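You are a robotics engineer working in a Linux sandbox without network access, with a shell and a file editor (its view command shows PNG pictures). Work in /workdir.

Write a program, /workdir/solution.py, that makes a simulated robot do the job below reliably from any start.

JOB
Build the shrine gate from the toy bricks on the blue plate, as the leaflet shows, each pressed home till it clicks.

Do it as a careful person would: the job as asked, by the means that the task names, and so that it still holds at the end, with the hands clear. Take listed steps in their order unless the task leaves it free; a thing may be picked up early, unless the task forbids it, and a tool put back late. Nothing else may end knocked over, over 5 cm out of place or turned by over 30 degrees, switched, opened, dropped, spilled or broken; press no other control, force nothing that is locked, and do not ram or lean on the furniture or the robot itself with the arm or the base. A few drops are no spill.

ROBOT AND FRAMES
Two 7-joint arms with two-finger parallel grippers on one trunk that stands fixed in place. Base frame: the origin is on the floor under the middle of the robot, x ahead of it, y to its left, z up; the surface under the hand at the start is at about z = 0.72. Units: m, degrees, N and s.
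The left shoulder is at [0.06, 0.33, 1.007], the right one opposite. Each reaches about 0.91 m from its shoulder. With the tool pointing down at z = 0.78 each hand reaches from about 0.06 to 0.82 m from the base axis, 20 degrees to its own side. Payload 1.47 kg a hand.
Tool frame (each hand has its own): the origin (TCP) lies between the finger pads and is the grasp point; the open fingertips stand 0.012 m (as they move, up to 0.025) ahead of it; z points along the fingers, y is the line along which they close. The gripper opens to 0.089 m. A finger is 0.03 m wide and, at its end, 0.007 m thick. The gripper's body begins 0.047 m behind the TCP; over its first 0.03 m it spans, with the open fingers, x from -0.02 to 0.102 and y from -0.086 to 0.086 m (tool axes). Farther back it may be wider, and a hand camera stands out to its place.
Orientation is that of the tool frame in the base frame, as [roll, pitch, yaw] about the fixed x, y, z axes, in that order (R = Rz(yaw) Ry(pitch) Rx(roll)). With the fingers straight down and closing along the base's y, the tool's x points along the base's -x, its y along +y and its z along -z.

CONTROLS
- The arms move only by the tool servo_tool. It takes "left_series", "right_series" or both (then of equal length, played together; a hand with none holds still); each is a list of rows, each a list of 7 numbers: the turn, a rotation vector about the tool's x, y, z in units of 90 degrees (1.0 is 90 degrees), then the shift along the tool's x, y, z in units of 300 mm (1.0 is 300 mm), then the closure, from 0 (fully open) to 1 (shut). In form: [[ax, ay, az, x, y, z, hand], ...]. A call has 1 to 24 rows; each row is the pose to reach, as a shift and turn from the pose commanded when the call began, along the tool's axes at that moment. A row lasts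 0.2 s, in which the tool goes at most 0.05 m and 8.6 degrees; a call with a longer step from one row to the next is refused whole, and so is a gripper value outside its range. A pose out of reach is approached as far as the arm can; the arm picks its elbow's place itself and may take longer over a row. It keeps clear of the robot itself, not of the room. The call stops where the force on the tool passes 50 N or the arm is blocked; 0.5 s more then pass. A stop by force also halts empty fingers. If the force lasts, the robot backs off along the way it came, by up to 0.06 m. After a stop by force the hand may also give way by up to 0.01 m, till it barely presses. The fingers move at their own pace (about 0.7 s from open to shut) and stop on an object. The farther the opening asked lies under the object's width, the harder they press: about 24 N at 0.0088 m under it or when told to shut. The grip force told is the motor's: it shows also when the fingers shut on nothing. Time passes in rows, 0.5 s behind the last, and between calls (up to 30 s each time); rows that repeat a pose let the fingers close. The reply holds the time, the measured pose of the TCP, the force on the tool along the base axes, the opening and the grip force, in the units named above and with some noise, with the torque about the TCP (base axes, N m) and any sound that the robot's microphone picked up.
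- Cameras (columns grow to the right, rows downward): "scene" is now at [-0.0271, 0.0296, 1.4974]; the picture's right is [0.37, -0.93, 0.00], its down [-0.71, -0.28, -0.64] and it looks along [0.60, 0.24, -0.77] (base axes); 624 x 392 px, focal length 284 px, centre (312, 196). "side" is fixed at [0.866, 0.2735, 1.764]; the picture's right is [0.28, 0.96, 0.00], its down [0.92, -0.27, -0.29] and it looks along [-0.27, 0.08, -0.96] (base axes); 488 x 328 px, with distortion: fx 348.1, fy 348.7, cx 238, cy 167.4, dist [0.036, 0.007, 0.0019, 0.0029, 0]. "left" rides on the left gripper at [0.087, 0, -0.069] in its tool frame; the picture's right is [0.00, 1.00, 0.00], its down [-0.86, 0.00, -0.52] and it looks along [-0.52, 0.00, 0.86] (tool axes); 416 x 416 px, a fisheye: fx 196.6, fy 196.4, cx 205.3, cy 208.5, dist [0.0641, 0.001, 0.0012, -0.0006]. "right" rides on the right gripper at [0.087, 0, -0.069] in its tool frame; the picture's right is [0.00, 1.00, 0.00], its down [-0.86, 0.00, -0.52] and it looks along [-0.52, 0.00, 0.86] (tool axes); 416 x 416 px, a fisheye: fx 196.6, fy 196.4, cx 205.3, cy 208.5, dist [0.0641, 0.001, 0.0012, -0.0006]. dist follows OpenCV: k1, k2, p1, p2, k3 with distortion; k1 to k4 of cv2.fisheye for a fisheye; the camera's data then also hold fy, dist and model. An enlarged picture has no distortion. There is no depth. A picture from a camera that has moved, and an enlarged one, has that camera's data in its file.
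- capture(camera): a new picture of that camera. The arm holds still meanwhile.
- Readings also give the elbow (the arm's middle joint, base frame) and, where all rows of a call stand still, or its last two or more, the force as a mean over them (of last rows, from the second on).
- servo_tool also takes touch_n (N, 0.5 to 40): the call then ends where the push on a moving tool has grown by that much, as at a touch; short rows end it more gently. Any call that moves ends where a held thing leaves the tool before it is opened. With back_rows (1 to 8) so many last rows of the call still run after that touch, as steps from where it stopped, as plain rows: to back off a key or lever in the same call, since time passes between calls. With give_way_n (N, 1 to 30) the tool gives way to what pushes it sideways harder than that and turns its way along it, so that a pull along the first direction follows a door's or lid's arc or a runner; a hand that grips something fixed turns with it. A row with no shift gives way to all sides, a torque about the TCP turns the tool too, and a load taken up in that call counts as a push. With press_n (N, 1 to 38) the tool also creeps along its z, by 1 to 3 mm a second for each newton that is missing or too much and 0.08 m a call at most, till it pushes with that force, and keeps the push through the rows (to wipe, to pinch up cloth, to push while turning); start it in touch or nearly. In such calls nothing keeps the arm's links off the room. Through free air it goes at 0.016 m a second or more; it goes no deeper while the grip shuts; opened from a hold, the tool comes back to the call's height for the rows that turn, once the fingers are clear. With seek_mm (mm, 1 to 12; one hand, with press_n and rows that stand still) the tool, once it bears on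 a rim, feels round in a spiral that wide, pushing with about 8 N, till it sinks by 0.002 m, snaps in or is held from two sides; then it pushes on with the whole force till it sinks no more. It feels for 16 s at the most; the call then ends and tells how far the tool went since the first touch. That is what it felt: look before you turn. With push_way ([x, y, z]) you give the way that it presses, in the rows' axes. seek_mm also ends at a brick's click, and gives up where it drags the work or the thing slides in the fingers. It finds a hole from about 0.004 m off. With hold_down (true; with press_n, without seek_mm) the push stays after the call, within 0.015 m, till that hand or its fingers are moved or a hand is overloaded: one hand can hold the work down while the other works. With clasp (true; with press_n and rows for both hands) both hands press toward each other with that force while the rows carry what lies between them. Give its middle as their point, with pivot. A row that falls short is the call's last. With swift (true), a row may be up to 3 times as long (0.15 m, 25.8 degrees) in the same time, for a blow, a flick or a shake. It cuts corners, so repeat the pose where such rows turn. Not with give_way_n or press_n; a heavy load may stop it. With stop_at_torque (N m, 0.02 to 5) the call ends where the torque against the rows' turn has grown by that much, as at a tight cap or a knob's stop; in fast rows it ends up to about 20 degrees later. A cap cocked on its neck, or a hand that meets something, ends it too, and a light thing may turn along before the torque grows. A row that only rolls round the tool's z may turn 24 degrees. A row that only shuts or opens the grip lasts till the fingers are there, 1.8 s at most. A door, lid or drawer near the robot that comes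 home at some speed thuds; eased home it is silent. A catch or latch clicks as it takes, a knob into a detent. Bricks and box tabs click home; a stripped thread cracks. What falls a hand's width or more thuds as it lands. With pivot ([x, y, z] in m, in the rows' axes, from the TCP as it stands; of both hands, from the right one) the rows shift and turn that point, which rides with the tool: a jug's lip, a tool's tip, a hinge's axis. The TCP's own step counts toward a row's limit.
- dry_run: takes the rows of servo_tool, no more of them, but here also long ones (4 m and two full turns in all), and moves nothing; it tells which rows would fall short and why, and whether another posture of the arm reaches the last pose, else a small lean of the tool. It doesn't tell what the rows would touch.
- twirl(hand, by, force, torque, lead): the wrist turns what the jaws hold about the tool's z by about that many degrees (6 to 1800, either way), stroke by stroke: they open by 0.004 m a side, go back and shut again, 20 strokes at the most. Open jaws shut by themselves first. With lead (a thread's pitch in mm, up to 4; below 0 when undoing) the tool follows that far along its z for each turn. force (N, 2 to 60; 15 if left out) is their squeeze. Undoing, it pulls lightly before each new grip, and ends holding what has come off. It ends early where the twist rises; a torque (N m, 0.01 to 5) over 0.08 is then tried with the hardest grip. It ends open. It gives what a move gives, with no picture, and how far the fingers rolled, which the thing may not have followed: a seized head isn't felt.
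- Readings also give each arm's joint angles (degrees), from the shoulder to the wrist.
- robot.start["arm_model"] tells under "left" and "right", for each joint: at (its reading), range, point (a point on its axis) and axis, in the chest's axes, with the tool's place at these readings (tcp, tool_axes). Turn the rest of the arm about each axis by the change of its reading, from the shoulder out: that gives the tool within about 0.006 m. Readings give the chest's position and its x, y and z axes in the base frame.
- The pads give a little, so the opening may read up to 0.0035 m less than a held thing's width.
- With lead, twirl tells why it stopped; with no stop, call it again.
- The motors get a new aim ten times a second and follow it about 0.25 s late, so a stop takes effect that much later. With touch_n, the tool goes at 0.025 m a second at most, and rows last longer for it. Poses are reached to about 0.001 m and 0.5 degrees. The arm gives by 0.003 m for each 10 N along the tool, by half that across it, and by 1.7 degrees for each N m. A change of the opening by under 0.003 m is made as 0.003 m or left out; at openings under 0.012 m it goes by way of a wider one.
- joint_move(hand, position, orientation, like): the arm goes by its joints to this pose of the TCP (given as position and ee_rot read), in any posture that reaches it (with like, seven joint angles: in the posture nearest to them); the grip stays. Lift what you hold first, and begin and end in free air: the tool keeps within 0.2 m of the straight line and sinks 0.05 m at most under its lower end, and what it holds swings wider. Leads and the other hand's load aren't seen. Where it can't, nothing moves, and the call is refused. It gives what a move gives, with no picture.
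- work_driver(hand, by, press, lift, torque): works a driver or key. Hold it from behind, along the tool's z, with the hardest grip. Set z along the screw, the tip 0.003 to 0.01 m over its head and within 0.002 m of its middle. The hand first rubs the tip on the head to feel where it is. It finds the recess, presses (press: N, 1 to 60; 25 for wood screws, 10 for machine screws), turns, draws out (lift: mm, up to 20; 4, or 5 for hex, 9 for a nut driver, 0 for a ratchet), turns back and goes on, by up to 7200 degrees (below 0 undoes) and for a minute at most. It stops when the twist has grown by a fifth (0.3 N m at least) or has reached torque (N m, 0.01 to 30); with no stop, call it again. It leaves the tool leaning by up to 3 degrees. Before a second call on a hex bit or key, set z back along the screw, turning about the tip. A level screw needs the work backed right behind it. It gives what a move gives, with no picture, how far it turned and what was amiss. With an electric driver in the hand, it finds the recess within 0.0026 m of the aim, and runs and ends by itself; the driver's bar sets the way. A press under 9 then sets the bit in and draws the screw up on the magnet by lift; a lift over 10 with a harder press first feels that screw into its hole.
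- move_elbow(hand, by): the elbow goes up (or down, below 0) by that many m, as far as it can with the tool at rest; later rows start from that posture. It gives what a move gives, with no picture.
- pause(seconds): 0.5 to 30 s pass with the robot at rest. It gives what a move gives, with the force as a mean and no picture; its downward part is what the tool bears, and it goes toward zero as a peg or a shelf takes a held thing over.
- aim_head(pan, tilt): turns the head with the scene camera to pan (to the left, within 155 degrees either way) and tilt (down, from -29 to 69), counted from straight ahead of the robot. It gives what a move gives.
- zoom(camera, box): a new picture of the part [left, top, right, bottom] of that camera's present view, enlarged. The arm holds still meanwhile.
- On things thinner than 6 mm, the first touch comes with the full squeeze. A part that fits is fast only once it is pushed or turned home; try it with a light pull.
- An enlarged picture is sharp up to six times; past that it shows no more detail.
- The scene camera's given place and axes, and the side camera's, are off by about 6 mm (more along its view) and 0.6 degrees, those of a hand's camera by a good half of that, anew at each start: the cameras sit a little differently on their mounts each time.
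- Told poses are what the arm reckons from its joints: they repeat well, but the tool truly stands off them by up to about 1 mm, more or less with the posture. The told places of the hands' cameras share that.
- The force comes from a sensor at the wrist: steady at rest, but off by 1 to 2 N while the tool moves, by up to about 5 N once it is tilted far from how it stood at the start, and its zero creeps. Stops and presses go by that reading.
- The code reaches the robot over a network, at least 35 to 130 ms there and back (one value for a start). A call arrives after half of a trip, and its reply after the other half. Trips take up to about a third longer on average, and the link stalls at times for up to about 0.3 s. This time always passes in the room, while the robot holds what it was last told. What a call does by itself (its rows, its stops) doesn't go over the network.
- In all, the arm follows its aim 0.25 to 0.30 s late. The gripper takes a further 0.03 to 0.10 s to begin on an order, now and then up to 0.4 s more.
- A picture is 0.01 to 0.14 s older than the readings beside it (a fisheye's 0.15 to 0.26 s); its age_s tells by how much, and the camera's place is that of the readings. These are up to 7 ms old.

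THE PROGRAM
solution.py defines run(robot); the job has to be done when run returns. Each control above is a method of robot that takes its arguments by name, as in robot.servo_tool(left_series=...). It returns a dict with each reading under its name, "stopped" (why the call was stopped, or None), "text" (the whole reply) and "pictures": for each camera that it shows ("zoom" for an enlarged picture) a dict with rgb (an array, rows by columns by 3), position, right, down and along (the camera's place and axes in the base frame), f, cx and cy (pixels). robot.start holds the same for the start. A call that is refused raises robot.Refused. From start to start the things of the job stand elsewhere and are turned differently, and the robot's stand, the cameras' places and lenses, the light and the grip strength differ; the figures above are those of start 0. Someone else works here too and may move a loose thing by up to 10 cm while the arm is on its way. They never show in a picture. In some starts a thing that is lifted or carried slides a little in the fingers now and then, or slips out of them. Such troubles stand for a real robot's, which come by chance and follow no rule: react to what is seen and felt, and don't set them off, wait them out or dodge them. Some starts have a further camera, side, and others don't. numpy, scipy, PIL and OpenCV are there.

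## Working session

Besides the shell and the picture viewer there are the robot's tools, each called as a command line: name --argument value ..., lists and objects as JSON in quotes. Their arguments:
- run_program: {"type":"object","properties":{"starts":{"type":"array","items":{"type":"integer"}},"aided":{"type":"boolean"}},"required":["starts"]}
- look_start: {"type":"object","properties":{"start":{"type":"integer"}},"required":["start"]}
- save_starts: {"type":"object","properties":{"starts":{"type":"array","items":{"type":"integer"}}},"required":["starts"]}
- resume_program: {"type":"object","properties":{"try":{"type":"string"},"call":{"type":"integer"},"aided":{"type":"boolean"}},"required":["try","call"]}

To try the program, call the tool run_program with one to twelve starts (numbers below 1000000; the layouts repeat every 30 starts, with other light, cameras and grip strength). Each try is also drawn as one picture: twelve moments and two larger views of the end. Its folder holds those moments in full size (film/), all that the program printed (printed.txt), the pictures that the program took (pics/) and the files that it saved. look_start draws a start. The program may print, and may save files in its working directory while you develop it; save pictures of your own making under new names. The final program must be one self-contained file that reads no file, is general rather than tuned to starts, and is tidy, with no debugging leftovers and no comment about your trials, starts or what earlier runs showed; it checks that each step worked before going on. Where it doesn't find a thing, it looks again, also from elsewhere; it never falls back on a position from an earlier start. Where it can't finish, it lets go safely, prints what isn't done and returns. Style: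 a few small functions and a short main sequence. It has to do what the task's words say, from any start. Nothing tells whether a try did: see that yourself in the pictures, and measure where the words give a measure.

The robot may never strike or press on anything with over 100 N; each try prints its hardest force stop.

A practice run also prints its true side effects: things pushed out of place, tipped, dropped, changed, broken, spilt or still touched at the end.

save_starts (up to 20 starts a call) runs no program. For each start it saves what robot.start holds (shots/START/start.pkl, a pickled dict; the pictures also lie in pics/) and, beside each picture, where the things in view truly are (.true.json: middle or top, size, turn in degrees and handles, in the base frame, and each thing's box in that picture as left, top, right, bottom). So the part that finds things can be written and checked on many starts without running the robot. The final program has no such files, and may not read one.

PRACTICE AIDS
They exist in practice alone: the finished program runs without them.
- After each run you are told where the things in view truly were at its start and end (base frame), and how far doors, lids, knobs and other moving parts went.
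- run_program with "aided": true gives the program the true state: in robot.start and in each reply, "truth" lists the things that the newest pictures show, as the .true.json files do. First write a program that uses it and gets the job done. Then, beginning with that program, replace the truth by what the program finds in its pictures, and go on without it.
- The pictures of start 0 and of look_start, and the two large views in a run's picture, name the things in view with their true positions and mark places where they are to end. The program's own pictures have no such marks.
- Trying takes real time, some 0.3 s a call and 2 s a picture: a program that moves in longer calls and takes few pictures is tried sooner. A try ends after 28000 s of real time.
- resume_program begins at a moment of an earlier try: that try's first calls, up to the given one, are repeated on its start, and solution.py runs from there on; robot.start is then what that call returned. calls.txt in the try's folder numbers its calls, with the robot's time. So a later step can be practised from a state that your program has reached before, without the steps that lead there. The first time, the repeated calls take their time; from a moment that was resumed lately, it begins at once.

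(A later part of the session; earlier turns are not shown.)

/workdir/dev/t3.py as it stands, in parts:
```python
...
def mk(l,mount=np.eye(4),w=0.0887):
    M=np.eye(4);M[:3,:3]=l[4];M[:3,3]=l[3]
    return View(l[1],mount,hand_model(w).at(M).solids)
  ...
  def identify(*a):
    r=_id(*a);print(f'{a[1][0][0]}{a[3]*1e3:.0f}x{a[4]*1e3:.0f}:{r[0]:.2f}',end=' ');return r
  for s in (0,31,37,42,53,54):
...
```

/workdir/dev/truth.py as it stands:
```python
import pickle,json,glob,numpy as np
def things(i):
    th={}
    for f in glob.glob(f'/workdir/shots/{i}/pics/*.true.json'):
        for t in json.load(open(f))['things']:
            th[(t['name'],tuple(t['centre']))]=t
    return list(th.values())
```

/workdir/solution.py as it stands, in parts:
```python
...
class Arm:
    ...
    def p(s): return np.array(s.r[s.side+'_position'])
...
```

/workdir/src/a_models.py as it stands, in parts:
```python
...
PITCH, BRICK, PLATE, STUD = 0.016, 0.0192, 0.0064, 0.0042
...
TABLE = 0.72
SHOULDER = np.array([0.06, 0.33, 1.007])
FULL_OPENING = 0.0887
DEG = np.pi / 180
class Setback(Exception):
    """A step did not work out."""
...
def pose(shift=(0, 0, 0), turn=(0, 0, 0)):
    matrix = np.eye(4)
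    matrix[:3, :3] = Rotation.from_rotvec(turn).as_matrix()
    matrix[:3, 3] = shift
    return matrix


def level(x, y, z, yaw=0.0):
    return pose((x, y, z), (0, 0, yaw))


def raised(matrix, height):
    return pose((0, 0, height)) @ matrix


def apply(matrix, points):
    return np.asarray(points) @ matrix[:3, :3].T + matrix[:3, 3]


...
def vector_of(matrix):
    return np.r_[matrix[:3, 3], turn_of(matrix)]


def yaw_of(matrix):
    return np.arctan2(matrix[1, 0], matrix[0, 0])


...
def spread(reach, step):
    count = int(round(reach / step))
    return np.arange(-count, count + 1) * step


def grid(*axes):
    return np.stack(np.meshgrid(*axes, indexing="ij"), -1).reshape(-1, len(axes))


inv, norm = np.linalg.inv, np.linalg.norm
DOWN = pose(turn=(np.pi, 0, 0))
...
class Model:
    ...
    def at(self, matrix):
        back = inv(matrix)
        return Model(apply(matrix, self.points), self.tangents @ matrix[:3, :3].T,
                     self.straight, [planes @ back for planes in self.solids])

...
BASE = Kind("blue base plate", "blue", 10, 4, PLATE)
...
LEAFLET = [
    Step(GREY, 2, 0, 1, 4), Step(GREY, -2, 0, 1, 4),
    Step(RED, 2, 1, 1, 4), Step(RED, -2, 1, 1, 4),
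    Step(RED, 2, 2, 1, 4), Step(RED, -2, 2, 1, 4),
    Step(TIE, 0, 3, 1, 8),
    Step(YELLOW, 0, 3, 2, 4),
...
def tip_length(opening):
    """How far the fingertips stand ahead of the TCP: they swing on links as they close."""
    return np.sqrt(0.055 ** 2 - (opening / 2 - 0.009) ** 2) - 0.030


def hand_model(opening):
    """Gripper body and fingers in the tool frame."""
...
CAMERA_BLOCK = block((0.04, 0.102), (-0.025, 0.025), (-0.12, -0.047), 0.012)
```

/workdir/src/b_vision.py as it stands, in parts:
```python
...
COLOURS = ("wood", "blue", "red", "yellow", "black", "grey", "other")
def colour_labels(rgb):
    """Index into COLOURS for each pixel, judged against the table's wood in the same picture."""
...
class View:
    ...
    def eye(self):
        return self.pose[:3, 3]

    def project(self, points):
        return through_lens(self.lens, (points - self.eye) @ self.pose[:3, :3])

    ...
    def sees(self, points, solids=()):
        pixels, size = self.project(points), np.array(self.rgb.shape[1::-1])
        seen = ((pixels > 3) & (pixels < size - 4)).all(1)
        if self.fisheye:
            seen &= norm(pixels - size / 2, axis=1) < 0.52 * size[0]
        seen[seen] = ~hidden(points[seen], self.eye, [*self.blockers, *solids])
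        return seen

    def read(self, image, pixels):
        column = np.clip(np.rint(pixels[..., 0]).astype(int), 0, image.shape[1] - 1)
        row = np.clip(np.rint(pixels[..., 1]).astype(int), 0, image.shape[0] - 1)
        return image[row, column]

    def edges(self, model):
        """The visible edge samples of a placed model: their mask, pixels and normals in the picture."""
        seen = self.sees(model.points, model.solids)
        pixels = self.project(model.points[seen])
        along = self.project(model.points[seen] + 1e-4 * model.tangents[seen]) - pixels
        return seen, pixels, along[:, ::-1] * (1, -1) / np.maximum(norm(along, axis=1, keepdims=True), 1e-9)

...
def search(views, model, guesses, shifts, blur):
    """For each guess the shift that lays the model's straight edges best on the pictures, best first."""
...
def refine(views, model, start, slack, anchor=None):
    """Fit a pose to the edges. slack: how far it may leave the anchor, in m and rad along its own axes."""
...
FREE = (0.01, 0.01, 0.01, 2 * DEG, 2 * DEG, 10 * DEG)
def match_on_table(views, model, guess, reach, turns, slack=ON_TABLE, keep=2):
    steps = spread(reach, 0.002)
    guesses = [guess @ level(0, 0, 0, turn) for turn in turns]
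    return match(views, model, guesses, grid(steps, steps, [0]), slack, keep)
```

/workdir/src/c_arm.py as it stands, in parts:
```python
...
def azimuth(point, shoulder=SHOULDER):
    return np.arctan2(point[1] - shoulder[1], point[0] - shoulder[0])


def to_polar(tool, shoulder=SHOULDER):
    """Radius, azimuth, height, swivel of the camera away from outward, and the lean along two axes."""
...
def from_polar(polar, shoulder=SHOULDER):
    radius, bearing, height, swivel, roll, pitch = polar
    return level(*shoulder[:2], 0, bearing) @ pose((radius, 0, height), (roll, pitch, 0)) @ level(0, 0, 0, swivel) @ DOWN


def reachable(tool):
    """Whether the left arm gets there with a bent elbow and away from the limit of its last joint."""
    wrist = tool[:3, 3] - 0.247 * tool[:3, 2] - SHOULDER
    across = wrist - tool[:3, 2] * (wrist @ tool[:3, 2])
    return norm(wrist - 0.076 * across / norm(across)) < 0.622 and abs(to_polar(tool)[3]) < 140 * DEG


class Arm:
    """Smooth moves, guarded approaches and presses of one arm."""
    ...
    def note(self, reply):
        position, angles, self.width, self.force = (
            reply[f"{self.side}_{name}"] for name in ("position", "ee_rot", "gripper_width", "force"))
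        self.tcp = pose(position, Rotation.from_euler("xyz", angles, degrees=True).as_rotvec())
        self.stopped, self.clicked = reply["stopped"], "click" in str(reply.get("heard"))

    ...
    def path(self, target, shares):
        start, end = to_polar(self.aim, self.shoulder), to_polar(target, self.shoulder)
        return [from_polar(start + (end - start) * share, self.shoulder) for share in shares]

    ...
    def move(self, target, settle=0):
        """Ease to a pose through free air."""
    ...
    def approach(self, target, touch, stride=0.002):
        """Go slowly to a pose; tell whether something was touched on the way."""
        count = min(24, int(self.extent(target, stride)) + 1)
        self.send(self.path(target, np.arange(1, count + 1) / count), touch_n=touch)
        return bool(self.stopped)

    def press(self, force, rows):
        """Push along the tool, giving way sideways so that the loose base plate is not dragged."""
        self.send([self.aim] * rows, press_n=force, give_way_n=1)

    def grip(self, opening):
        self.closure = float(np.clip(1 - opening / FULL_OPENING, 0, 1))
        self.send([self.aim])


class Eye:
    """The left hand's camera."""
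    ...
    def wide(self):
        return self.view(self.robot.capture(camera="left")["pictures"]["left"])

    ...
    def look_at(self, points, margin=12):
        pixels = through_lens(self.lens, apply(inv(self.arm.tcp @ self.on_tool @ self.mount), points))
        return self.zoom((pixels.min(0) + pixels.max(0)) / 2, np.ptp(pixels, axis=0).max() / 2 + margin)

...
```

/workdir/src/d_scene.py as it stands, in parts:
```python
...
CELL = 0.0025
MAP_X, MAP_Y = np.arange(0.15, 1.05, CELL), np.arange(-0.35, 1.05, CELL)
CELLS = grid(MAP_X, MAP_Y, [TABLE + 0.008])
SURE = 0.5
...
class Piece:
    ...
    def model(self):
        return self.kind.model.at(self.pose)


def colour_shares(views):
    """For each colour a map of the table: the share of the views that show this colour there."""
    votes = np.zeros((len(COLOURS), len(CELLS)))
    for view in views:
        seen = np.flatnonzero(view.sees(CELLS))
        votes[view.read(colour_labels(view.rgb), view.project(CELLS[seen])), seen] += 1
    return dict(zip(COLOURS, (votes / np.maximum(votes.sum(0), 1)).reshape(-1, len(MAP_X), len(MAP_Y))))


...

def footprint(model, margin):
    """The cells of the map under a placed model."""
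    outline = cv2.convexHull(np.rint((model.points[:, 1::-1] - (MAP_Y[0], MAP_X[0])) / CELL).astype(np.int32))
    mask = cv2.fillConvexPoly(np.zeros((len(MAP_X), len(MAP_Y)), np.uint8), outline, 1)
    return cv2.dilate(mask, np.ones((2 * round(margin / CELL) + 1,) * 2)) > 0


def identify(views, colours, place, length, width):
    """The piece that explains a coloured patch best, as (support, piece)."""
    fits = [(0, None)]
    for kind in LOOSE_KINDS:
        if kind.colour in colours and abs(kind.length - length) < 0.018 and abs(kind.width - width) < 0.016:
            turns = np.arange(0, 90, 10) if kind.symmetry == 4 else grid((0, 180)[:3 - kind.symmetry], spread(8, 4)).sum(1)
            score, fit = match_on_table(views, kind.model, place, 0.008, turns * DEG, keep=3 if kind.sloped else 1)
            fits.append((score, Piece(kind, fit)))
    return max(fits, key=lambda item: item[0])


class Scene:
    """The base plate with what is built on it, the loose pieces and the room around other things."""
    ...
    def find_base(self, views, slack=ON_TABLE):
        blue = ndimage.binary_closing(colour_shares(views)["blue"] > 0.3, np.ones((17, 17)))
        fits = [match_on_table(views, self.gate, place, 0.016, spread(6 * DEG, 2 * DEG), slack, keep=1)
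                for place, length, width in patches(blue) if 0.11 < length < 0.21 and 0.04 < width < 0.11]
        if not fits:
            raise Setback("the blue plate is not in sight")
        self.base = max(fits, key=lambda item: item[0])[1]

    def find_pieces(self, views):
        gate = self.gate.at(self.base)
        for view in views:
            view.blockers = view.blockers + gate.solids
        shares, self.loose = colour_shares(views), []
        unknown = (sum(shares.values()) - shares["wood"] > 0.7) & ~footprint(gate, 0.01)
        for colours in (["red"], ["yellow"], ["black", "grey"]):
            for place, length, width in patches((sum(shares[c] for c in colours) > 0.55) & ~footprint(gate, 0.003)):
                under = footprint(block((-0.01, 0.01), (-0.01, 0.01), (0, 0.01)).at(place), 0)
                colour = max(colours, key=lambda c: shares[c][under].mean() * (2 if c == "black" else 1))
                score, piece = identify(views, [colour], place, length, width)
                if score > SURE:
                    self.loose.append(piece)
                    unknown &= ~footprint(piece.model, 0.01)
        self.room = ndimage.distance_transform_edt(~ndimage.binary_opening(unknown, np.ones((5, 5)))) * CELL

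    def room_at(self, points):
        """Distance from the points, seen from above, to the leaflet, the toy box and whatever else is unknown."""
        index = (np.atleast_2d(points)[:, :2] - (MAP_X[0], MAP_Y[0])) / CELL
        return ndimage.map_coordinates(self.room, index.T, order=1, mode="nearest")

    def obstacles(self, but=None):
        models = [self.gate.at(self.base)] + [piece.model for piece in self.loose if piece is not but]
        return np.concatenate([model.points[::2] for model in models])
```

View /workdir/dev/m1.png

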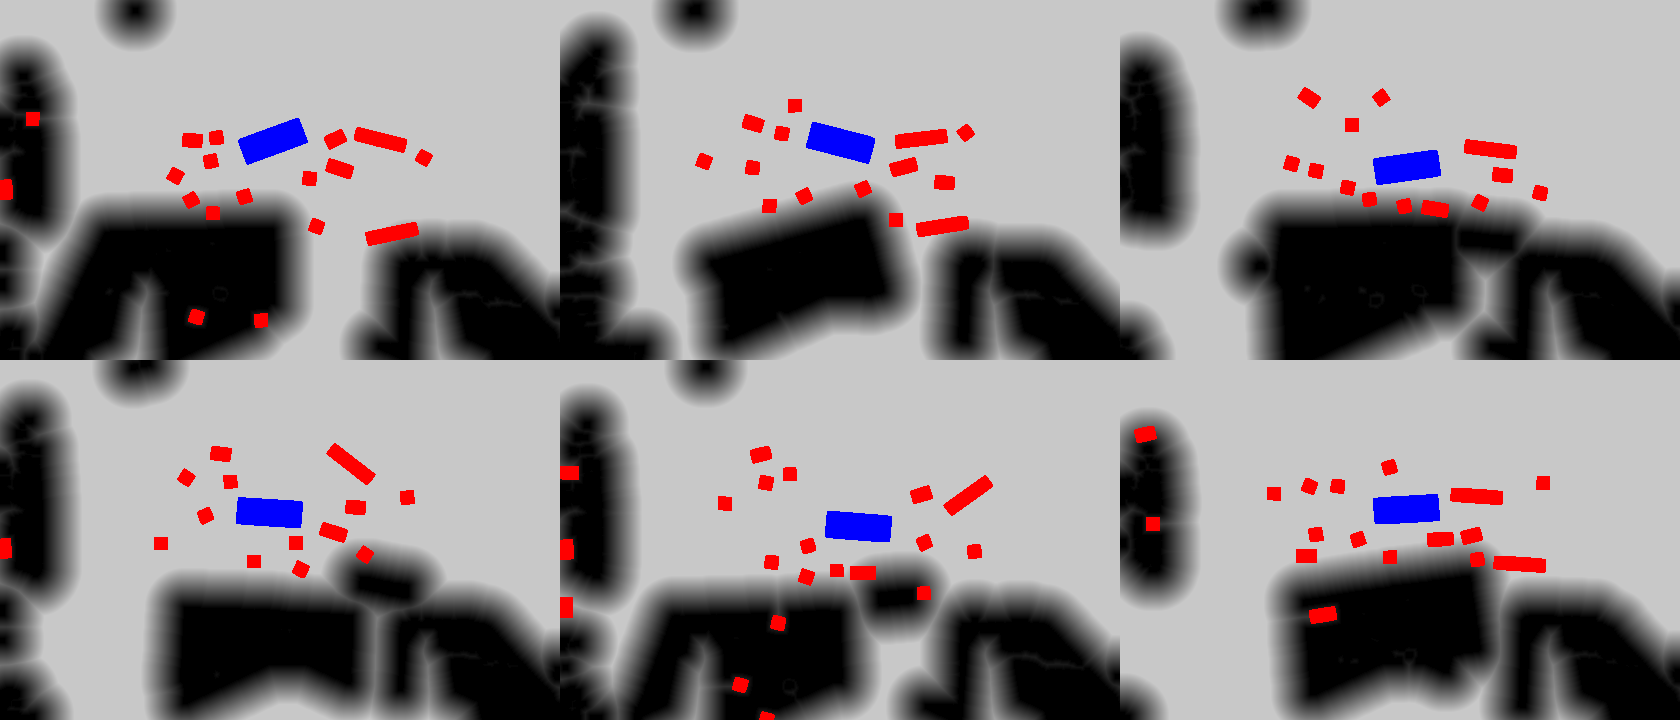

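```bash
cd /workdir; python3 - <<'E'
s=open('src/d_scene.py').read()
a=s.index('def colour_shares(');b=s.index('def footprint(')
s=s[:a]+'''def colour_map(views):
    """The colour of each cell of the table, as the wide views agree on it. Glare only bleaches, so hues count more."""
    votes = np.zeros((len(COLOURS), len(CELLS)))
    for view in views:
        if view.fisheye:
            seen = np.flatnonzero(view.sees(CELLS))
            votes[view.read(colour_labels(view.rgb), view.project(CELLS[seen])), seen] += 1
    votes = votes.reshape(-1, len(MAP_X), len(MAP_Y))
    thing = (votes[0] <= 0.25 * votes.sum(0)) & votes.any(0)
    weighted = ndimage.uniform_filter(votes * thing, (1, 5, 5)) * np.array([0, 4, 4, 4, 2, 1, 0.7])[:, None, None]
    return np.array(COLOURS)[weighted.argmax(0) * thing]


def patches(colours, colour):
    """The patches of a colour that have table around them, as (level pose, length, width)."""
    labels, count = ndimage.label(ndimage.binary_opening(colours == colour, np.ones((3, 3))))
    found = []
    for index in range(1, count + 1):
        patch = labels == index
        if 0.0003 < patch.sum() * CELL ** 2 < 0.02:
            around = cv2.dilate(patch.astype(np.uint8), np.ones((11, 11))) > patch
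            middle, sides, angle = cv2.minAreaRect(CELLS[patch.ravel(), :2].astype(np.float32))
            if (colours[around] == "wood").mean() > 0.3 and norm(middle - SHOULDER[:2]) < 0.92:
                yaw = angle * DEG + np.pi / 2 * (sides[1] > sides[0])
                found.append((level(*middle, TABLE, yaw), max(sides) + CELL, min(sides) + CELL))
    return found


'''+s[b:]
s=s.replace('def identify(views, colours,','def identify(views, colour,').replace('kind.colour in colours','kind.colour == colour')
s=s.replace('''        blue = ndimage.binary_closing(colour_shares(views)["blue"] > 0.3, np.ones((17, 17)))
''','''        colours = colour_map(views)
''').replace('patches(blue)','patches(colours, "blue")')
a=s.index('        shares, self.loose');b=s.index('        self.room = ndi')
s=s[:a]+'''        colours, self.loose = colour_map(views), []
        colours[footprint(gate, 0.003)] = "wood"
        unknown = (colours != "wood") & ~footprint(gate, 0.01)
        for colour in ("red", "yellow", "grey", "black"):
            for patch in patches(colours, colour):
                score, piece = identify(views, colour, *patch)
                if score > 0.4:
                    self.loose.append(piece)
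                    unknown &= ~footprint(piece.model, 0.01)
'''+s[b:]
open('src/d_scene.py','w').write(s)
s=open('dev/t3.py').read().replace('a[1][0][0]','a[1][0]');open('dev/t3.py','w').write(s)
E
python3 dev/t3.py
cat > src/e_build.py <<'E'

# ---------------------------------------------------------------- planning grasps

PLAY = 0.010


def clearance(tool, solids, points):
    local = apply(inv(tool), points[norm(points[:, :2] - tool[:2, 3], axis=1) < 0.16])
    return min((local @ planes[:, :3].T + planes[:, 3]).max(1).min(initial=1) for planes in solids)


def grasp_pose(piece, along, quarter, roll, pitch, tip_height):
    """The tool's pose with its axis through the piece and its lowest fingertip at that height over the table."""
    opening = piece.kind.width + PLAY
    tool = piece.pose @ level(along, 0, 0, quarter * np.pi / 2) @ DOWN @ pose(turn=(roll, 0, 0)) @ pose(turn=(0, pitch, 0))
    tips = grid((-0.0155, 0.0155), np.array((-1, 1)) * (opening / 2 + 0.007), [tip_length(opening)])
    height = tip_height - (tips @ tool[2, :3]).min()
    back = tool[:3, 2] * (height - 0.68 * piece.kind.height) / tool[2, 2]
    return pose((*back[:2], height)) @ tool


def building_grasps(piece, step):
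    """Upright grasps from which the piece can be pressed onto its seat, as (cost, tool)."""
    kind = piece.kind
    tip_height = 0.001 if kind.height < BRICK else 0.005 if kind.sloped else 0.007
    for quarter in range(0, 4, 1 if kind.symmetry == 4 else 2):
        if kind.symmetry == 4:
            for shift in (-0.002, 0.002) if step.beside else (0,):
                yield 0, grasp_pose(piece, 0, quarter, 0, 0, tip_height) @ pose((shift, 0, 0))
        else:
            yield 0, grasp_pose(piece, -0.006 * kind.sloped, quarter, 0, 0, tip_height)


def fetching_grasps(piece):
    """Grasps, leaning if need be, that are good enough to bring the piece to a better place."""
    kind = piece.kind
    alongs = [-0.008] if kind.sloped else spread(kind.length / 2 - PITCH, PITCH)
    rolls = spread(22 if kind.height == BRICK else 2, 2)
    for along, quarter, roll, pitch in itertools.product(
            alongs, range(0, 4, 1 if kind.symmetry == 4 else 2), rolls, range(-15, 46, 5)):
        tip_height = 0.0015 if roll or pitch or kind.height < BRICK else 0.007
        yield abs(pitch) / 10 + abs(roll) / 3 + abs(along) * 60, grasp_pose(
            piece, along, quarter, roll * DEG, pitch * DEG, tip_height)


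def best_grasp(scene, piece, grasps):
    """The cheapest grasp that is in reach and clear of everything else, as (cost, piece, tool), or None."""
    hand, others, best = hand_model(piece.kind.width + PLAY) + CAMERA_BLOCK, scene.obstacles(but=piece), None
    for cost, tool in sorted(grasps, key=lambda item: item[0]):
        if (best is None or cost < best[0]) and reachable(tool):
            gap = clearance(tool, hand.solids, others)
            cost += (max(0, 0.008 - gap) * 1000 + max(0, 0.015 - scene.room_at(apply(tool, hand.points)).min()) * 300
                     + (to_polar(tool)[3] / (90 * DEG)) ** 4)
            if gap > 0.002 and (best is None or cost < best[0]):
                best = (cost, piece, tool)
    return best


def cheapest(plans):
    return min(filter(None, plans), key=lambda plan: plan[0], default=None)


def free_spot(scene, held, tool):
    """A pose of the tool that sets the held piece down, level, where there is room and reach."""
    placed, others, options = tool @ held.pose, scene.obstacles(), []
    upright = level(0, 0, 0, yaw_of(placed))
    solids = (hand_model(held.kind.width + PLAY) + held.model).solids
    for radius, bearing in grid(np.arange(0.46, 0.67, 0.02), spread(50 * DEG, 2.5 * DEG)):
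        spot = level(*SHOULDER[:2], TABLE, bearing) @ level(radius, 0, 0, -azimuth(placed[:3, 3])) @ upright
        target, room = spot @ inv(held.pose), scene.room_at(spot[:3, 3])[0]
        if room > 0.07 and reachable(target):
            gap = min(clearance(target, solids, others), clearance(spot, held.kind.model.solids, others) - 0.012)
            options.append((min(gap, 0.02) * 30 + min(room, 0.13) * 5 - norm(spot[:2, 3] - placed[:2, 3]), target))
    if not options:
        raise Setback("there is no room to set the piece down")
    return max(options, key=lambda item: item[0])[1]


# ---------------------------------------------------------------- the job

IN_HAND = (0.004, 0.001, 0.001, 0.03 * DEG, 0.3 * DEG, 0.3 * DEG)
NEAR = (0.01, 0.01, 0.0002, 0.03 * DEG, 0.03 * DEG, 10 * DEG)
PRESS_FORCE = {4: 20, 8: 32, 12: 38}


class Builder:
    def __init__(self, robot):
        self.robot, self.arm, self.scene, self.held = robot, Arm(robot, "left"), Scene(), None
        self.eye = Eye(robot, self.arm)

    def get_ready(self):
        """Take the right arm out of the way and lift the left hand over the leaflet."""
        right = Arm(self.robot, "right")
        radius, _, height, swivel, *_ = to_polar(right.tcp, right.shoulder)
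        right.move(raised(right.tcp, 1.08 - height))
        right.move(right.path(level(*right.shoulder[:2], 0, -0.1 - azimuth(right.tcp[:3, 3], right.shoulder))
                              @ level(*-right.shoulder[:2], 0) @ right.tcp, [1])[0])
        self.arm.move(raised(self.arm.tcp, 1.1 - self.arm.tcp[2, 3]))
        self.arm.move(from_polar((0.52, 15 * DEG, 1.1, 90 * DEG * np.sign(to_polar(self.arm.tcp)[3]), 0, 0)))

    def overview(self):
        """Wide and enlarged pictures of the table from three places."""
        views, side = [], np.sign(azimuth(self.arm.tcp[:3, 3])) or 1
        for bearing in np.array((24, 0, -24)) * side * DEG:
            self.arm.move(from_polar((0.58, bearing, 1.03, 0, 0, -12 * DEG)), settle=2)
            views += [self.eye.wide(), self.eye.look_at(grid((0.46, 0.8), 0.33 + 0.5 * bearing + spread(0.18, 0.18), [TABLE]), 0)]
        return views

    def calibrate(self):
        """Look at the base plate from far and near to learn how the camera really sits; then find the pieces."""
        views = self.overview()
        self.scene.find_base(views)
        sightings, base = views[1::2], self.scene.base
        for swivel, radius in ((-70, 0.0), (70, 0.0)):
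            tool = from_polar((min(0.66, norm(base[:2, 3] - SHOULDER[:2]) + radius), azimuth(base[:3, 3]), 0.85, swivel * DEG, 0, 0))
            self.arm.move(tool, settle=2)
            self.arm.note(self.robot.move_elbow(hand="left", by=0.2))
            self.arm.move(tool, settle=2)
            sightings.append(self.eye.look_at(apply(base, BASE.model.points)))
        fits = [(view, *match_on_table([view], BASE.model, base, 0.012, spread(2 * DEG, DEG), FREE, 1)) for view in sightings]
        good = [(view, fit) for view, score, fit in fits if score > SURE]
        if len(good) < 3 or self.eye.calibrate(good, level(*base[:2, 3], TABLE, yaw_of(base))) > 2.5:
            raise Setback("the pictures of the base plate do not agree")
        for view in views:
            view.pose = view.told @ self.eye.mount
        self.survey(views)

    def survey(self, views=None):
        if views is None:
            self.rise()
            views = self.overview()
        self.scene.find_base(views)
        self.scene.find_pieces(views)

    def rise(self, height=None):
        height = self.scene.top + 0.055 if height is None else height
        if self.arm.aim[2, 3] < height - 0.003:
            self.arm.move(raised(self.arm.aim, height - self.arm.aim[2, 3]))

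    def travel(self, target):
        """Go over everything on the table to a pose, turning the hand where there is more room."""
        arm, scene = self.arm, self.scene
        way = np.array(arm.path(target, np.linspace(0, 1, 40)))[:, :3, 3]
        beside_gate = (abs(apply(inv(scene.base), way)[:, :2]) < (0.19, 0.14)).all(1).any()
        height = max(scene.top if beside_gate else TABLE + 0.03, target[2, 3] - 0.052) + 0.052
        self.rise(height)
        start, end = to_polar(arm.aim), to_polar(raised(target, height - target[2, 3]))
        rooms = scene.room_at(way[[0, -1]])
        if rooms.min() < 0.12 and abs(start[3] - end[3]) > 30 * DEG:
            arm.move(from_polar(np.r_[(start[:3] + end[:3]) / 2, (start, end)[rooms.argmin()][3:]]))
        if height > target[2, 3] + 0.003:
            arm.move(from_polar(end))
        arm.move(target, settle=2)

    def pick(self, piece, tool):
        arm, kind = self.arm, piece.kind
        arm.closure = 1 - (kind.width + PLAY) / FULL_OPENING
        self.travel(tool @ pose((0, 0, -0.05)))
        view = self.eye.look_at(piece.model.points, 25)
        score, found = match_on_table([view], kind.model, piece.pose, 0.006, spread(4 * DEG, 4 * DEG), NEAR, 1)
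        if score < SURE:
            raise Setback(f"the {kind.name} is not where it was seen")
        found = level(*found[:2, 3], TABLE, yaw_of(found))
        tool, piece.pose = found @ inv(piece.pose) @ tool, found
        arm.move(tool @ pose((0, 0, -0.03)))
        if arm.approach(tool, touch=4, stride=0.004) and arm.tcp[2, 3] > tool[2, 3] + 0.003:
            raise Setback("a finger met something on the way down")
        grasp_height = arm.tcp[2, 3]
        arm.grip(0)
        self.scene.loose.remove(piece)
        self.held = Piece(kind, inv(raised(tool, grasp_height - tool[2, 3])) @ piece.pose)
        self.check_hold()
        self.rise(TABLE + 0.082)
        self.check_hold()

    def check_hold(self):
        if self.arm.width < self.held.kind.width / 2:
            name, self.held = self.held.kind.name, None
            raise Setback(f"the {name} is not in the fingers")

    def put_down(self):
        arm, held = self.arm, self.held
        tool = free_spot(self.scene, held, arm.aim)
        self.travel(raised(tool, 0.045))
        self.check_hold()
        arm.move(raised(tool, 0.015))
        arm.approach(raised(tool, -0.003), touch=2.5)
        placed = arm.tcp @ held.pose
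        arm.grip(held.kind.width + PLAY)
        self.scene.loose.append(Piece(held.kind, level(*placed[:2, 3], TABLE, yaw_of(placed))))
        self.held = None
        arm.move(arm.aim @ pose((0, 0, -0.045)))

    def fetch(self, step):
        """Get a piece for this step into the hand, first bringing it nearer or clearing its neighbours if need be."""
        scene = self.scene
        for _ in range(4):
            wanted = [piece for piece in scene.loose if piece.kind is step.kind]
            if not wanted:
                raise Setback(f"no {step.kind.name} is in sight")
            plans = [best_grasp(scene, piece, building_grasps(piece, step)) for piece in wanted]
            plan = cheapest((cost + 10 * norm(tool[:2, 3] - scene.base[:2, 3]), piece, tool)
                            for cost, piece, tool in filter(None, plans))
            if plan:
                return self.pick(*plan[1:])
            neighbours = [piece for piece in scene.loose if piece not in wanted
                          and clearance(wanted[0].pose, step.kind.model.solids, piece.model.points) < 0.02]
            plan = (cheapest(best_grasp(scene, piece, fetching_grasps(piece)) for piece in wanted)
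                    or cheapest(best_grasp(scene, piece, fetching_grasps(piece)) for piece in neighbours))
            if not plan:
                break
            self.pick(*plan[1:])
            self.put_down()
        raise Setback(f"the {step.kind.name} cannot be gripped")

    def seating_pose(self, step):
        """The tool's pose that seats the held piece, the way round that keeps the fingers off its neighbour."""
        kind, seat = step.kind, self.scene.base @ step.seat
        tools = [seat @ level(0, 0, 0, turn) @ inv(self.held.pose) for turn in (0, np.pi)[:kind.symmetry]]
        if kind.symmetry == 4:
            tools += [seat @ level(0, 0, 0, turn) @ inv(self.held.pose) for turn in (np.pi / 2, -np.pi / 2)]
            tools = [tool for tool in tools if abs(tool[:3, 0] @ seat[:3, 0]) > 0.7]
        return min(tools, key=lambda tool: abs(to_polar(tool)[3] - to_polar(self.arm.aim)[3])
                   - 3000 * step.beside * (inv(seat) @ tool)[0, 3])

    def sight(self, step, reach):
        """Measure, in one picture, where the piece is in the fingers and where the gate stands."""
        scene, held = self.scene, self.held
        around = np.r_[apply(self.arm.tcp, held.model.points), apply(scene.base @ step.seat, step.kind.model.points)]
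        view = self.eye.look_at(around, 20)
        tool, steps = self.arm.tcp, spread(reach, 0.002)
        shifts = grid(steps, [0], steps) @ tool[:3, :3].T
        guesses = [tool @ pose(turn=(0, pitch, 0)) @ held.pose for pitch in spread(reach * 16, 4 * DEG)]
        start = search([view], held.kind.model, guesses, shifts, 0.001)[0]
        found = refine([view], held.kind.model, start, IN_HAND, anchor=tool @ held.pose)
        if support([view], held.kind.model, found) < SURE:
            raise Setback(f"the {held.kind.name} does not sit in the fingers as it should")
        held.pose = inv(tool) @ found
        view.blockers += held.kind.model.at(found).solids
        score, base = match_on_table([view], scene.gate, scene.base, reach, [0], NEAR, 1)
        if score < SURE:
            raise Setback("the base plate is not where it was seen")
        scene.base = base

    def place(self, step):
        arm, scene = self.arm, self.scene
        self.travel(raised(self.seating_pose(step), 0.045))
        self.check_hold()
        self.sight(step, 0.008)
        for _ in range(4):
            aside = scene.base[:3, 0] * np.sign(step.along) * 0.0012 * step.beside
            arm.move(pose(aside) @ raised(self.seating_pose(step), 0.028))
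            arm.approach(pose(aside) @ raised(self.seating_pose(step), 0.009), touch=4, stride=0.004)
            self.check_hold()
            self.sight(step, 0.002)
            tool = self.seating_pose(step)
            arm.move(raised(tool, 0.0075), settle=1)
            arm.approach(raised(tool, -0.002), touch=3, stride=0.001)
            arm.press(PRESS_FORCE[step.studs], 10)
            clicked = arm.clicked
            arm.press(1, 8)
            if clicked:
                break
            arm.move(raised(arm.aim, 0.012))
        else:
            raise Setback(f"the {step.kind.name} does not click home")
        arm.grip(step.kind.width + PLAY)
        scene.built.append(step)
        self.held = None
        arm.move(raised(arm.aim, 0.05), settle=1)
        self.inspect(step)

    def inspect(self, step):
        scene = self.scene
        view = self.eye.look_at(apply(scene.base @ step.seat, step.kind.model.points), 30)
        score, scene.base = match_on_table([view], scene.gate, scene.base, 0.004, [0], NEAR, 1)
        support([view], step.kind.model, scene.base @ step.seat)

    def build(self, step):
        for _ in range(3):
            try:
                self.fetch(step)
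                return self.place(step)
            except Setback as setback:
                print(f"Trying again: {setback}.")
                if self.held:
                    self.put_down()
                self.survey()
        raise Setback(f"the {step.kind.name} could not be built in")


def run(robot):
    builder = Builder(robot)
    try:
        builder.get_ready()
        builder.calibrate()
        for step in LEAFLET:
            builder.build(step)
        print("The shrine gate is built.")
    except Setback as setback:
        print(f"Not done: {setback}.")
    builder.rise(1.0)
E
cat > dev/debug.py <<'E'


# ======== debugging layer (development only)
import pickle as _pk, time as _tm, os as _os
np.set_printoptions(precision=2, suppress=True, linewidth=200)
_U = np.array([1e3] * 3 + [1 / DEG] * 3)
class _Proxy:
    def __init__(s, robot):
        s._r = robot; s.start = robot.start; s.Refused = robot.Refused; s.log = []; s.n = 0; s.truth = robot.start.get('truth'); s.time = 0
    def __getattr__(s, name):
        f = getattr(s._r, name)
        def call(**kw):
            r = f(**kw); s.n += 1; s.time = r.get('time', s.time)
            if r.get('pictures'): s.truth = r.get('truth')
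            s.log.append((name, kw, r)); return r
        return call
_P = None
def _say(*a): print(f'[{_P.n} {_P.time:.0f}s]', *a)
def _draw(view, model, M, tag):
    im = cv2.resize(view.rgb.astype(np.uint8), None, fx=2, fy=2, interpolation=cv2.INTER_CUBIC)
    seen, px, n = view.edges(model.at(M))
    for u in px * 2 + .5: cv2.circle(im, tuple(u.round().astype(int)), 1, (0, 255, 0), -1)
    cv2.imwrite(f'ov_{_P.n:03d}_{tag}.jpg', im[..., ::-1])
_support = support
_last = []
def support(views, model, M):
    q = _support(views, model, M)
    if len(views) == 1:
        _last.append(f'{q:.2f}'); _draw(views[0], model, M, len(_last))
    return q
_send = Arm.send
def _dsend(s, poses, **o):
    _send(s, poses, **o); r = _P.log[-1][2]
    if o or s.stopped or r.get('heard') or len(poses) == 1:
        d = s.tcp[:3, 3] - poses[-1][:3, 3]
        _say('   ', o, 'z=%.4f' % s.tcp[2, 3], 'd', d * 1e3, 'F', s.force, 'w', s.width, (s.stopped or '')[:45], r.get('heard') or '')
Arm.send = _dsend
def _wrap(cls, name, post=None, pre=None):
    f = getattr(cls, name)
    def g(s, *a, **k):
        _last.clear(); c = pre(s, *a) if pre else None; t = _tm.process_time()
        try: r = f(s, *a, **k)
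        except Setback as e:
            if post: _say(name, 'FAILED', e, _last)
            raise
        if post: _say(name, post(s, c, r, *a), _last, 'cpu %.1f' % (_tm.process_time() - t))
        return r
    setattr(cls, name, g)
_wrap(Eye, 'calibrate', lambda s, c, r, *a: f'rms {r:.2f} {vector_of(s.mount) * _U}')
_wrap(Scene, 'find_base', lambda s, c, r, *a: f'{s.base[:3, 3] * 1e3} {yaw_of(s.base) / DEG:.1f}')
_wrap(Scene, 'find_pieces', lambda s, c, r, *a: ' '.join(f"{p.kind.name.replace(' ', '')}({p.pose[0, 3]:.3f},{p.pose[1, 3]:.3f},{yaw_of(p.pose) / DEG:.0f})" for p in s.loose))
_wrap(Builder, 'pick', lambda s, c, r, p, t: f'moved {vector_of(inv(c) @ p.pose) * _U} w {s.arm.width}',
      lambda s, p, t: (_say('PICK', p.kind.name, p.pose[:2, 3] * 1e3, 'polar', to_polar(t) * [1e3, 1 / DEG, 1e3, 1 / DEG, 1 / DEG, 1 / DEG]), p.pose.copy())[1])
_wrap(Builder, 'sight', lambda s, c, r, *a: f'held {vector_of(inv(c[0]) @ s.held.pose) * _U} base {vector_of(inv(c[1]) @ s.scene.base) * _U} z {s.scene.base[2, 3]:.4f} seat z {s.seating_pose(a[0])[2, 3]:.4f}',
      lambda s, *a: (s.held.pose.copy(), s.scene.base.copy()))
_wrap(Builder, 'inspect', lambda s, c, r, *a: f'base {vector_of(inv(c) @ s.scene.base) * _U}', lambda s, *a: s.scene.base.copy())
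_wrap(Builder, 'build', None, lambda s, st: _say('==== STEP', LEAFLET.index(st), st.kind.name))
_wrap(Builder, 'put_down', lambda s, c, r, *a: f'{s.scene.loose[-1].pose[:2, 3] * 1e3}')
_approach = Arm.approach
_run = run
def run(robot):
    global _P
    _P = _Proxy(robot)
    try: _run(_P)
    finally:
        _pk.dump((robot.start, _P.log), open('log.pkl', 'wb')); _say('end; cpu %.0f' % _tm.process_time())
E
cat > dev/mk.sh <<'E'
#!/bin/bash
cd /workdir
cat src/a_models.py src/b_vision.py src/c_arm.py src/d_scene.py src/e_build.py > solution.py
for f in "$@"; do cat dev/$f.py >> solution.py; done
python3 -c "import ast;ast.parse(open('solution.py').read())" && wc -l solution.py
E
chmod +x dev/mk.sh; dev/mk.sh debug
```

```text
0.8 0.84 0.91 0.97 0.89 0.94 0 rms 0.61 [-0.24 -0.39  1.3  -0.21 -0.04 -0.26]
r28x22:0.42 r25x18:0.34 r130x39:0.60 r44x38:0.71 r40x37:0.74 r35x35:0.72 r37x34:0.71 r40x35:0.71 r134x38:0.65 r40x33:0.69 y30x22:0.35 y34x23:0.70 g25x18:0.57 g60x52:0.00 g62x28:0.00 g150x28:0.00 g37x20:0.44 g54x33:0.00 g97x33:0.00 g230x65:0.00 g39x38:0.75 g39x37:0.66 b116x69:0.00 b108x82:0.00 b73x40:0.56 b40x15:0.00 b30x22:0.47 b62x13:0.00 b53x17:0.38 b35x15:0.00 b46x17:0.40 b62x24:0.54 b68x33:0.68 b48x35:0.69 b49x34:0.69 
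  1.1/-0 0.9/-0 0.6/-0 1.2/-0 0.4/0 1.0/-0 1.6/1 1.0/-0 1.4/1 1.0/0 1.4/0 0.9/-0 0.5/-0 1.1/-0 EXTRA red 2x2 brick [0.3  0.63] EXTRA grey 2x2 brick [0.16 0.03] EXTRA grey 2x2 brick [0.25 0.4 ] EXTRA black 2x4 brick [0.17 0.08] EXTRA black 2x3 slope [0.33 1.04] EXTRA black 2x3 slope [0.57 1.03] 4.1 1.3 15.2
0.66 0.66 0.75 0.96 0.87 0.93 31 rms 0.3 [ 0.06  1.15 -2.74 -0.15 -0.34 -0.32]
r128x37:0.53 r38x37:0.66 r37x35:0.59 r39x39:0.63 r39x36:0.61 r133x37:0.58 r37x35:0.56 r37x35:0.61 y28x23:0.57 g105x23:0.00 g73x35:0.00 g35x35:0.59 g39x35:0.61 b94x49:0.00 b213x150:0.00 b102x43:0.00 b117x88:0.00 b75x20:0.29 b93x33:0.00 b138x42:0.00 b45x30:0.66 b67x33:0.56 b47x34:0.66 
  0.3/0 1.0/-0 0.8/0 0.5/1 0.2/0 0.6/1 2.1/-0 0.6/1 0.7/-1 0.8/0 0.6/-0 0.9/-1 1.0/-0 0.8/1 2.7 0.9 11.6
0.8 0.81 0.79 0.96 0.88 0.94 37 rms 0.88 [ 0.63 -0.58  2.24  0.17 -0.01 -0.36]
r133x37:0.56 r41x37:0.71 r39x38:0.62 r40x39:0.67 r37x35:0.61 r35x34:0.59 r132x36:0.61 r38x36:0.64 y22x18:0.35 y25x17:0.56 g195x25:0.00 g133x70:0.00 g130x71:0.00 g35x20:0.46 g230x67:0.00 g40x27:0.34 g217x67:0.00 g40x40:0.60 g38x37:0.64 b114x64:0.00 b92x42:0.00 b95x80:0.00 b57x15:0.00 b200x73:0.00 b30x15:0.00 b68x38:0.67 b61x26:0.45 b45x32:0.65 b48x35:0.60 
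  1.3/0 0.3/-1 0.2/-1 2.1/1 0.8/-0 0.3/-1 1.7/-0 1.8/3 1.3/1 0.7/-0 0.4/-0 0.7/-0 0.4/-0 2.2/0 EXTRA grey 2x2 brick [0.25 0.64] EXTRA black 2x3 slope [0.58 1.04] 3.2 0.9 10.9
0.81 0.81 0.86 0.97 0.89 0.92 42 rms 0.61 [ 0.88 -3.8  -6.73 -0.01 -0.06  0.19]
r48x25:0.45 r128x36:0.61 r41x38:0.62 r39x37:0.65 r35x33:0.67 r35x33:0.65 r37x36:0.64 r37x35:0.60 r133x38:0.57 g170x20:0.00 g73x45:0.00 g206x35:0.00 g100x17:0.00 g35x35:0.64 g37x37:0.68 b97x65:0.00 b130x85:0.00 b40x17:0.36 b30x30:0.47 b128x17:0.00 b35x15:0.00 b90x30:0.00 b55x22:0.52 b68x30:0.61 b40x30:0.63 b47x32:0.65 
  2.3/1 1.5/-1 1.7/0 2.1/1 1.4/0 0.8/-0 1.8/-0 MISS yellow two-by-two brick [0.544, 0.415, 0.732] (red 2x2 brick 0.116) 1.7/-0 3.3/-1 2.0/-0 2.1/-1 1.6/-1 2.3/-1 EXTRA red 2x2 brick [0.24 0.51] EXTRA black 2x3 slope [0.35 1.03] EXTRA black 2x3 slope [0.58 1.04] 3.1 0.9 11.1
0.88 0.87 0.81 0.96 0.88 0.94 53 rms 0.4 [ 1.34 -2.98  0.39 -0.25  0.01 -0.07]
r33x20:0.37 r28x20:0.50 r40x22:0.52 r34x23:0.39 r131x37:0.68 r43x40:0.77 r43x40:0.76 r39x36:0.69 r38x37:0.72 r136x40:0.70 r35x35:0.68 r38x37:0.73 y28x23:0.44 y32x23:0.66 g162x20:0.00 g69x24:0.00 g58x37:0.00 g81x30:0.00 g25x15:0.00 g25x17:0.43 g228x65:0.00 g40x37:0.72 g36x33:0.70 b130x62:0.00 b105x42:0.00 b135x85:0.00 b36x16:0.00 b30x12:0.00 b27x17:0.00 b61x33:0.49 b98x25:0.00 b53x19:0.40 b40x13:0.00 b65x42:0.55 b70x38:0.74 b62x21:0.44 b60x32:0.59 b46x34:0.73 b51x39:0.70 
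  0.4/0 0.4/0 0.7/0 0.4/2 0.5/0 0.4/1 0.5/-0 0.6/1 0.3/0 0.5/-1 1.4/-0 0.8/1 0.8/1 0.1/-1 EXTRA red 2x2 brick [0.2  0.78] EXTRA red 2x2 brick [0.24 0.63] EXTRA yellow 2x2 brick [0.23 0.47] EXTRA grey 2x2 brick [0.42 0.45] EXTRA black 2x3 slope [0.34 1.03] EXTRA black 2x3 slope [0.43 1.03] EXTRA black 2x3 slope [0.53 0.96] EXTRA black 2x3 slope [0.57 1.03] 2.9 0.9 13.5
0.81 0.87 0.84 0.96 0.87 0.93 54 rms 0.43 [ 1.33  0.47 -0.96 -0.03  0.11 -0.06]
r28x15:0.00 r124x36:0.66 r37x37:0.67 r38x37:0.73 r39x33:0.68 r134x38:0.67 r38x35:0.69 r38x35:0.72 r38x35:0.72 y23x20:0.44 y25x20:0.72 g103x20:0.00 g33x15:0.00 g107x60:0.00 g37x32:0.75 g38x35:0.64 b87x67:0.00 b30x22:0.48 b45x20:0.46 b190x35:0.00 b45x20:0.54 b48x32:0.71 b33x20:0.47 b67x30:0.66 b46x33:0.68 
  0.8/0 0.6/-0 0.6/0 0.9/-0 0.5/-0 0.4/-0 0.4/0 0.3/-0 0.9/-0 1.0/0 0.4/0 0.7/0 0.5/-0 0.5/1 EXTRA yellow 2x2 brick [0.31 0.32] EXTRA black 2x3 slope [0.15 1.04] EXTRA black 2x3 slope [ 0.27 -0.34] EXTRA black 2x3 slope [0.53 0.96] EXTRA black 2x3 slope [0.58 1.04] 2.8 0.9 11.5
970 solution.py
```

```bash
cd /workdir; cat > dev/t4.py <<'E'
import sys;sys.path.insert(0,'dev')
from t3 import *
pal=np.array([(200,170,110),(0,0,255),(255,0,0),(255,255,0),(0,0,0),(130,130,130),(255,255,255)],np.uint8)
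rows=[]
for s in (42,54,53):
    log=pickle.load(open(f'runs/008_start{s}/log.pkl','rb'));m=pickle.load(open(f'dev/mount{s}.pkl','rb'))
    vs=[mk(l,m) for l in log[:6]];c=colour_map(vs)
    im=pal[np.vectorize(COLOURS.index)(c)][::-1,::-1];im=np.pad(im,((0,56),(0,0),(0,0)))
    rows.append(np.hstack([im,vs[2].rgb.astype(np.uint8),pal[colour_labels(vs[2].rgb)],pal[colour_labels(vs[0].rgb)]]))
cv2.imwrite('dev/m1.png',np.vstack(rows)[...,::-1])
E
python3 dev/t4.py
```

```text
(no output)
```

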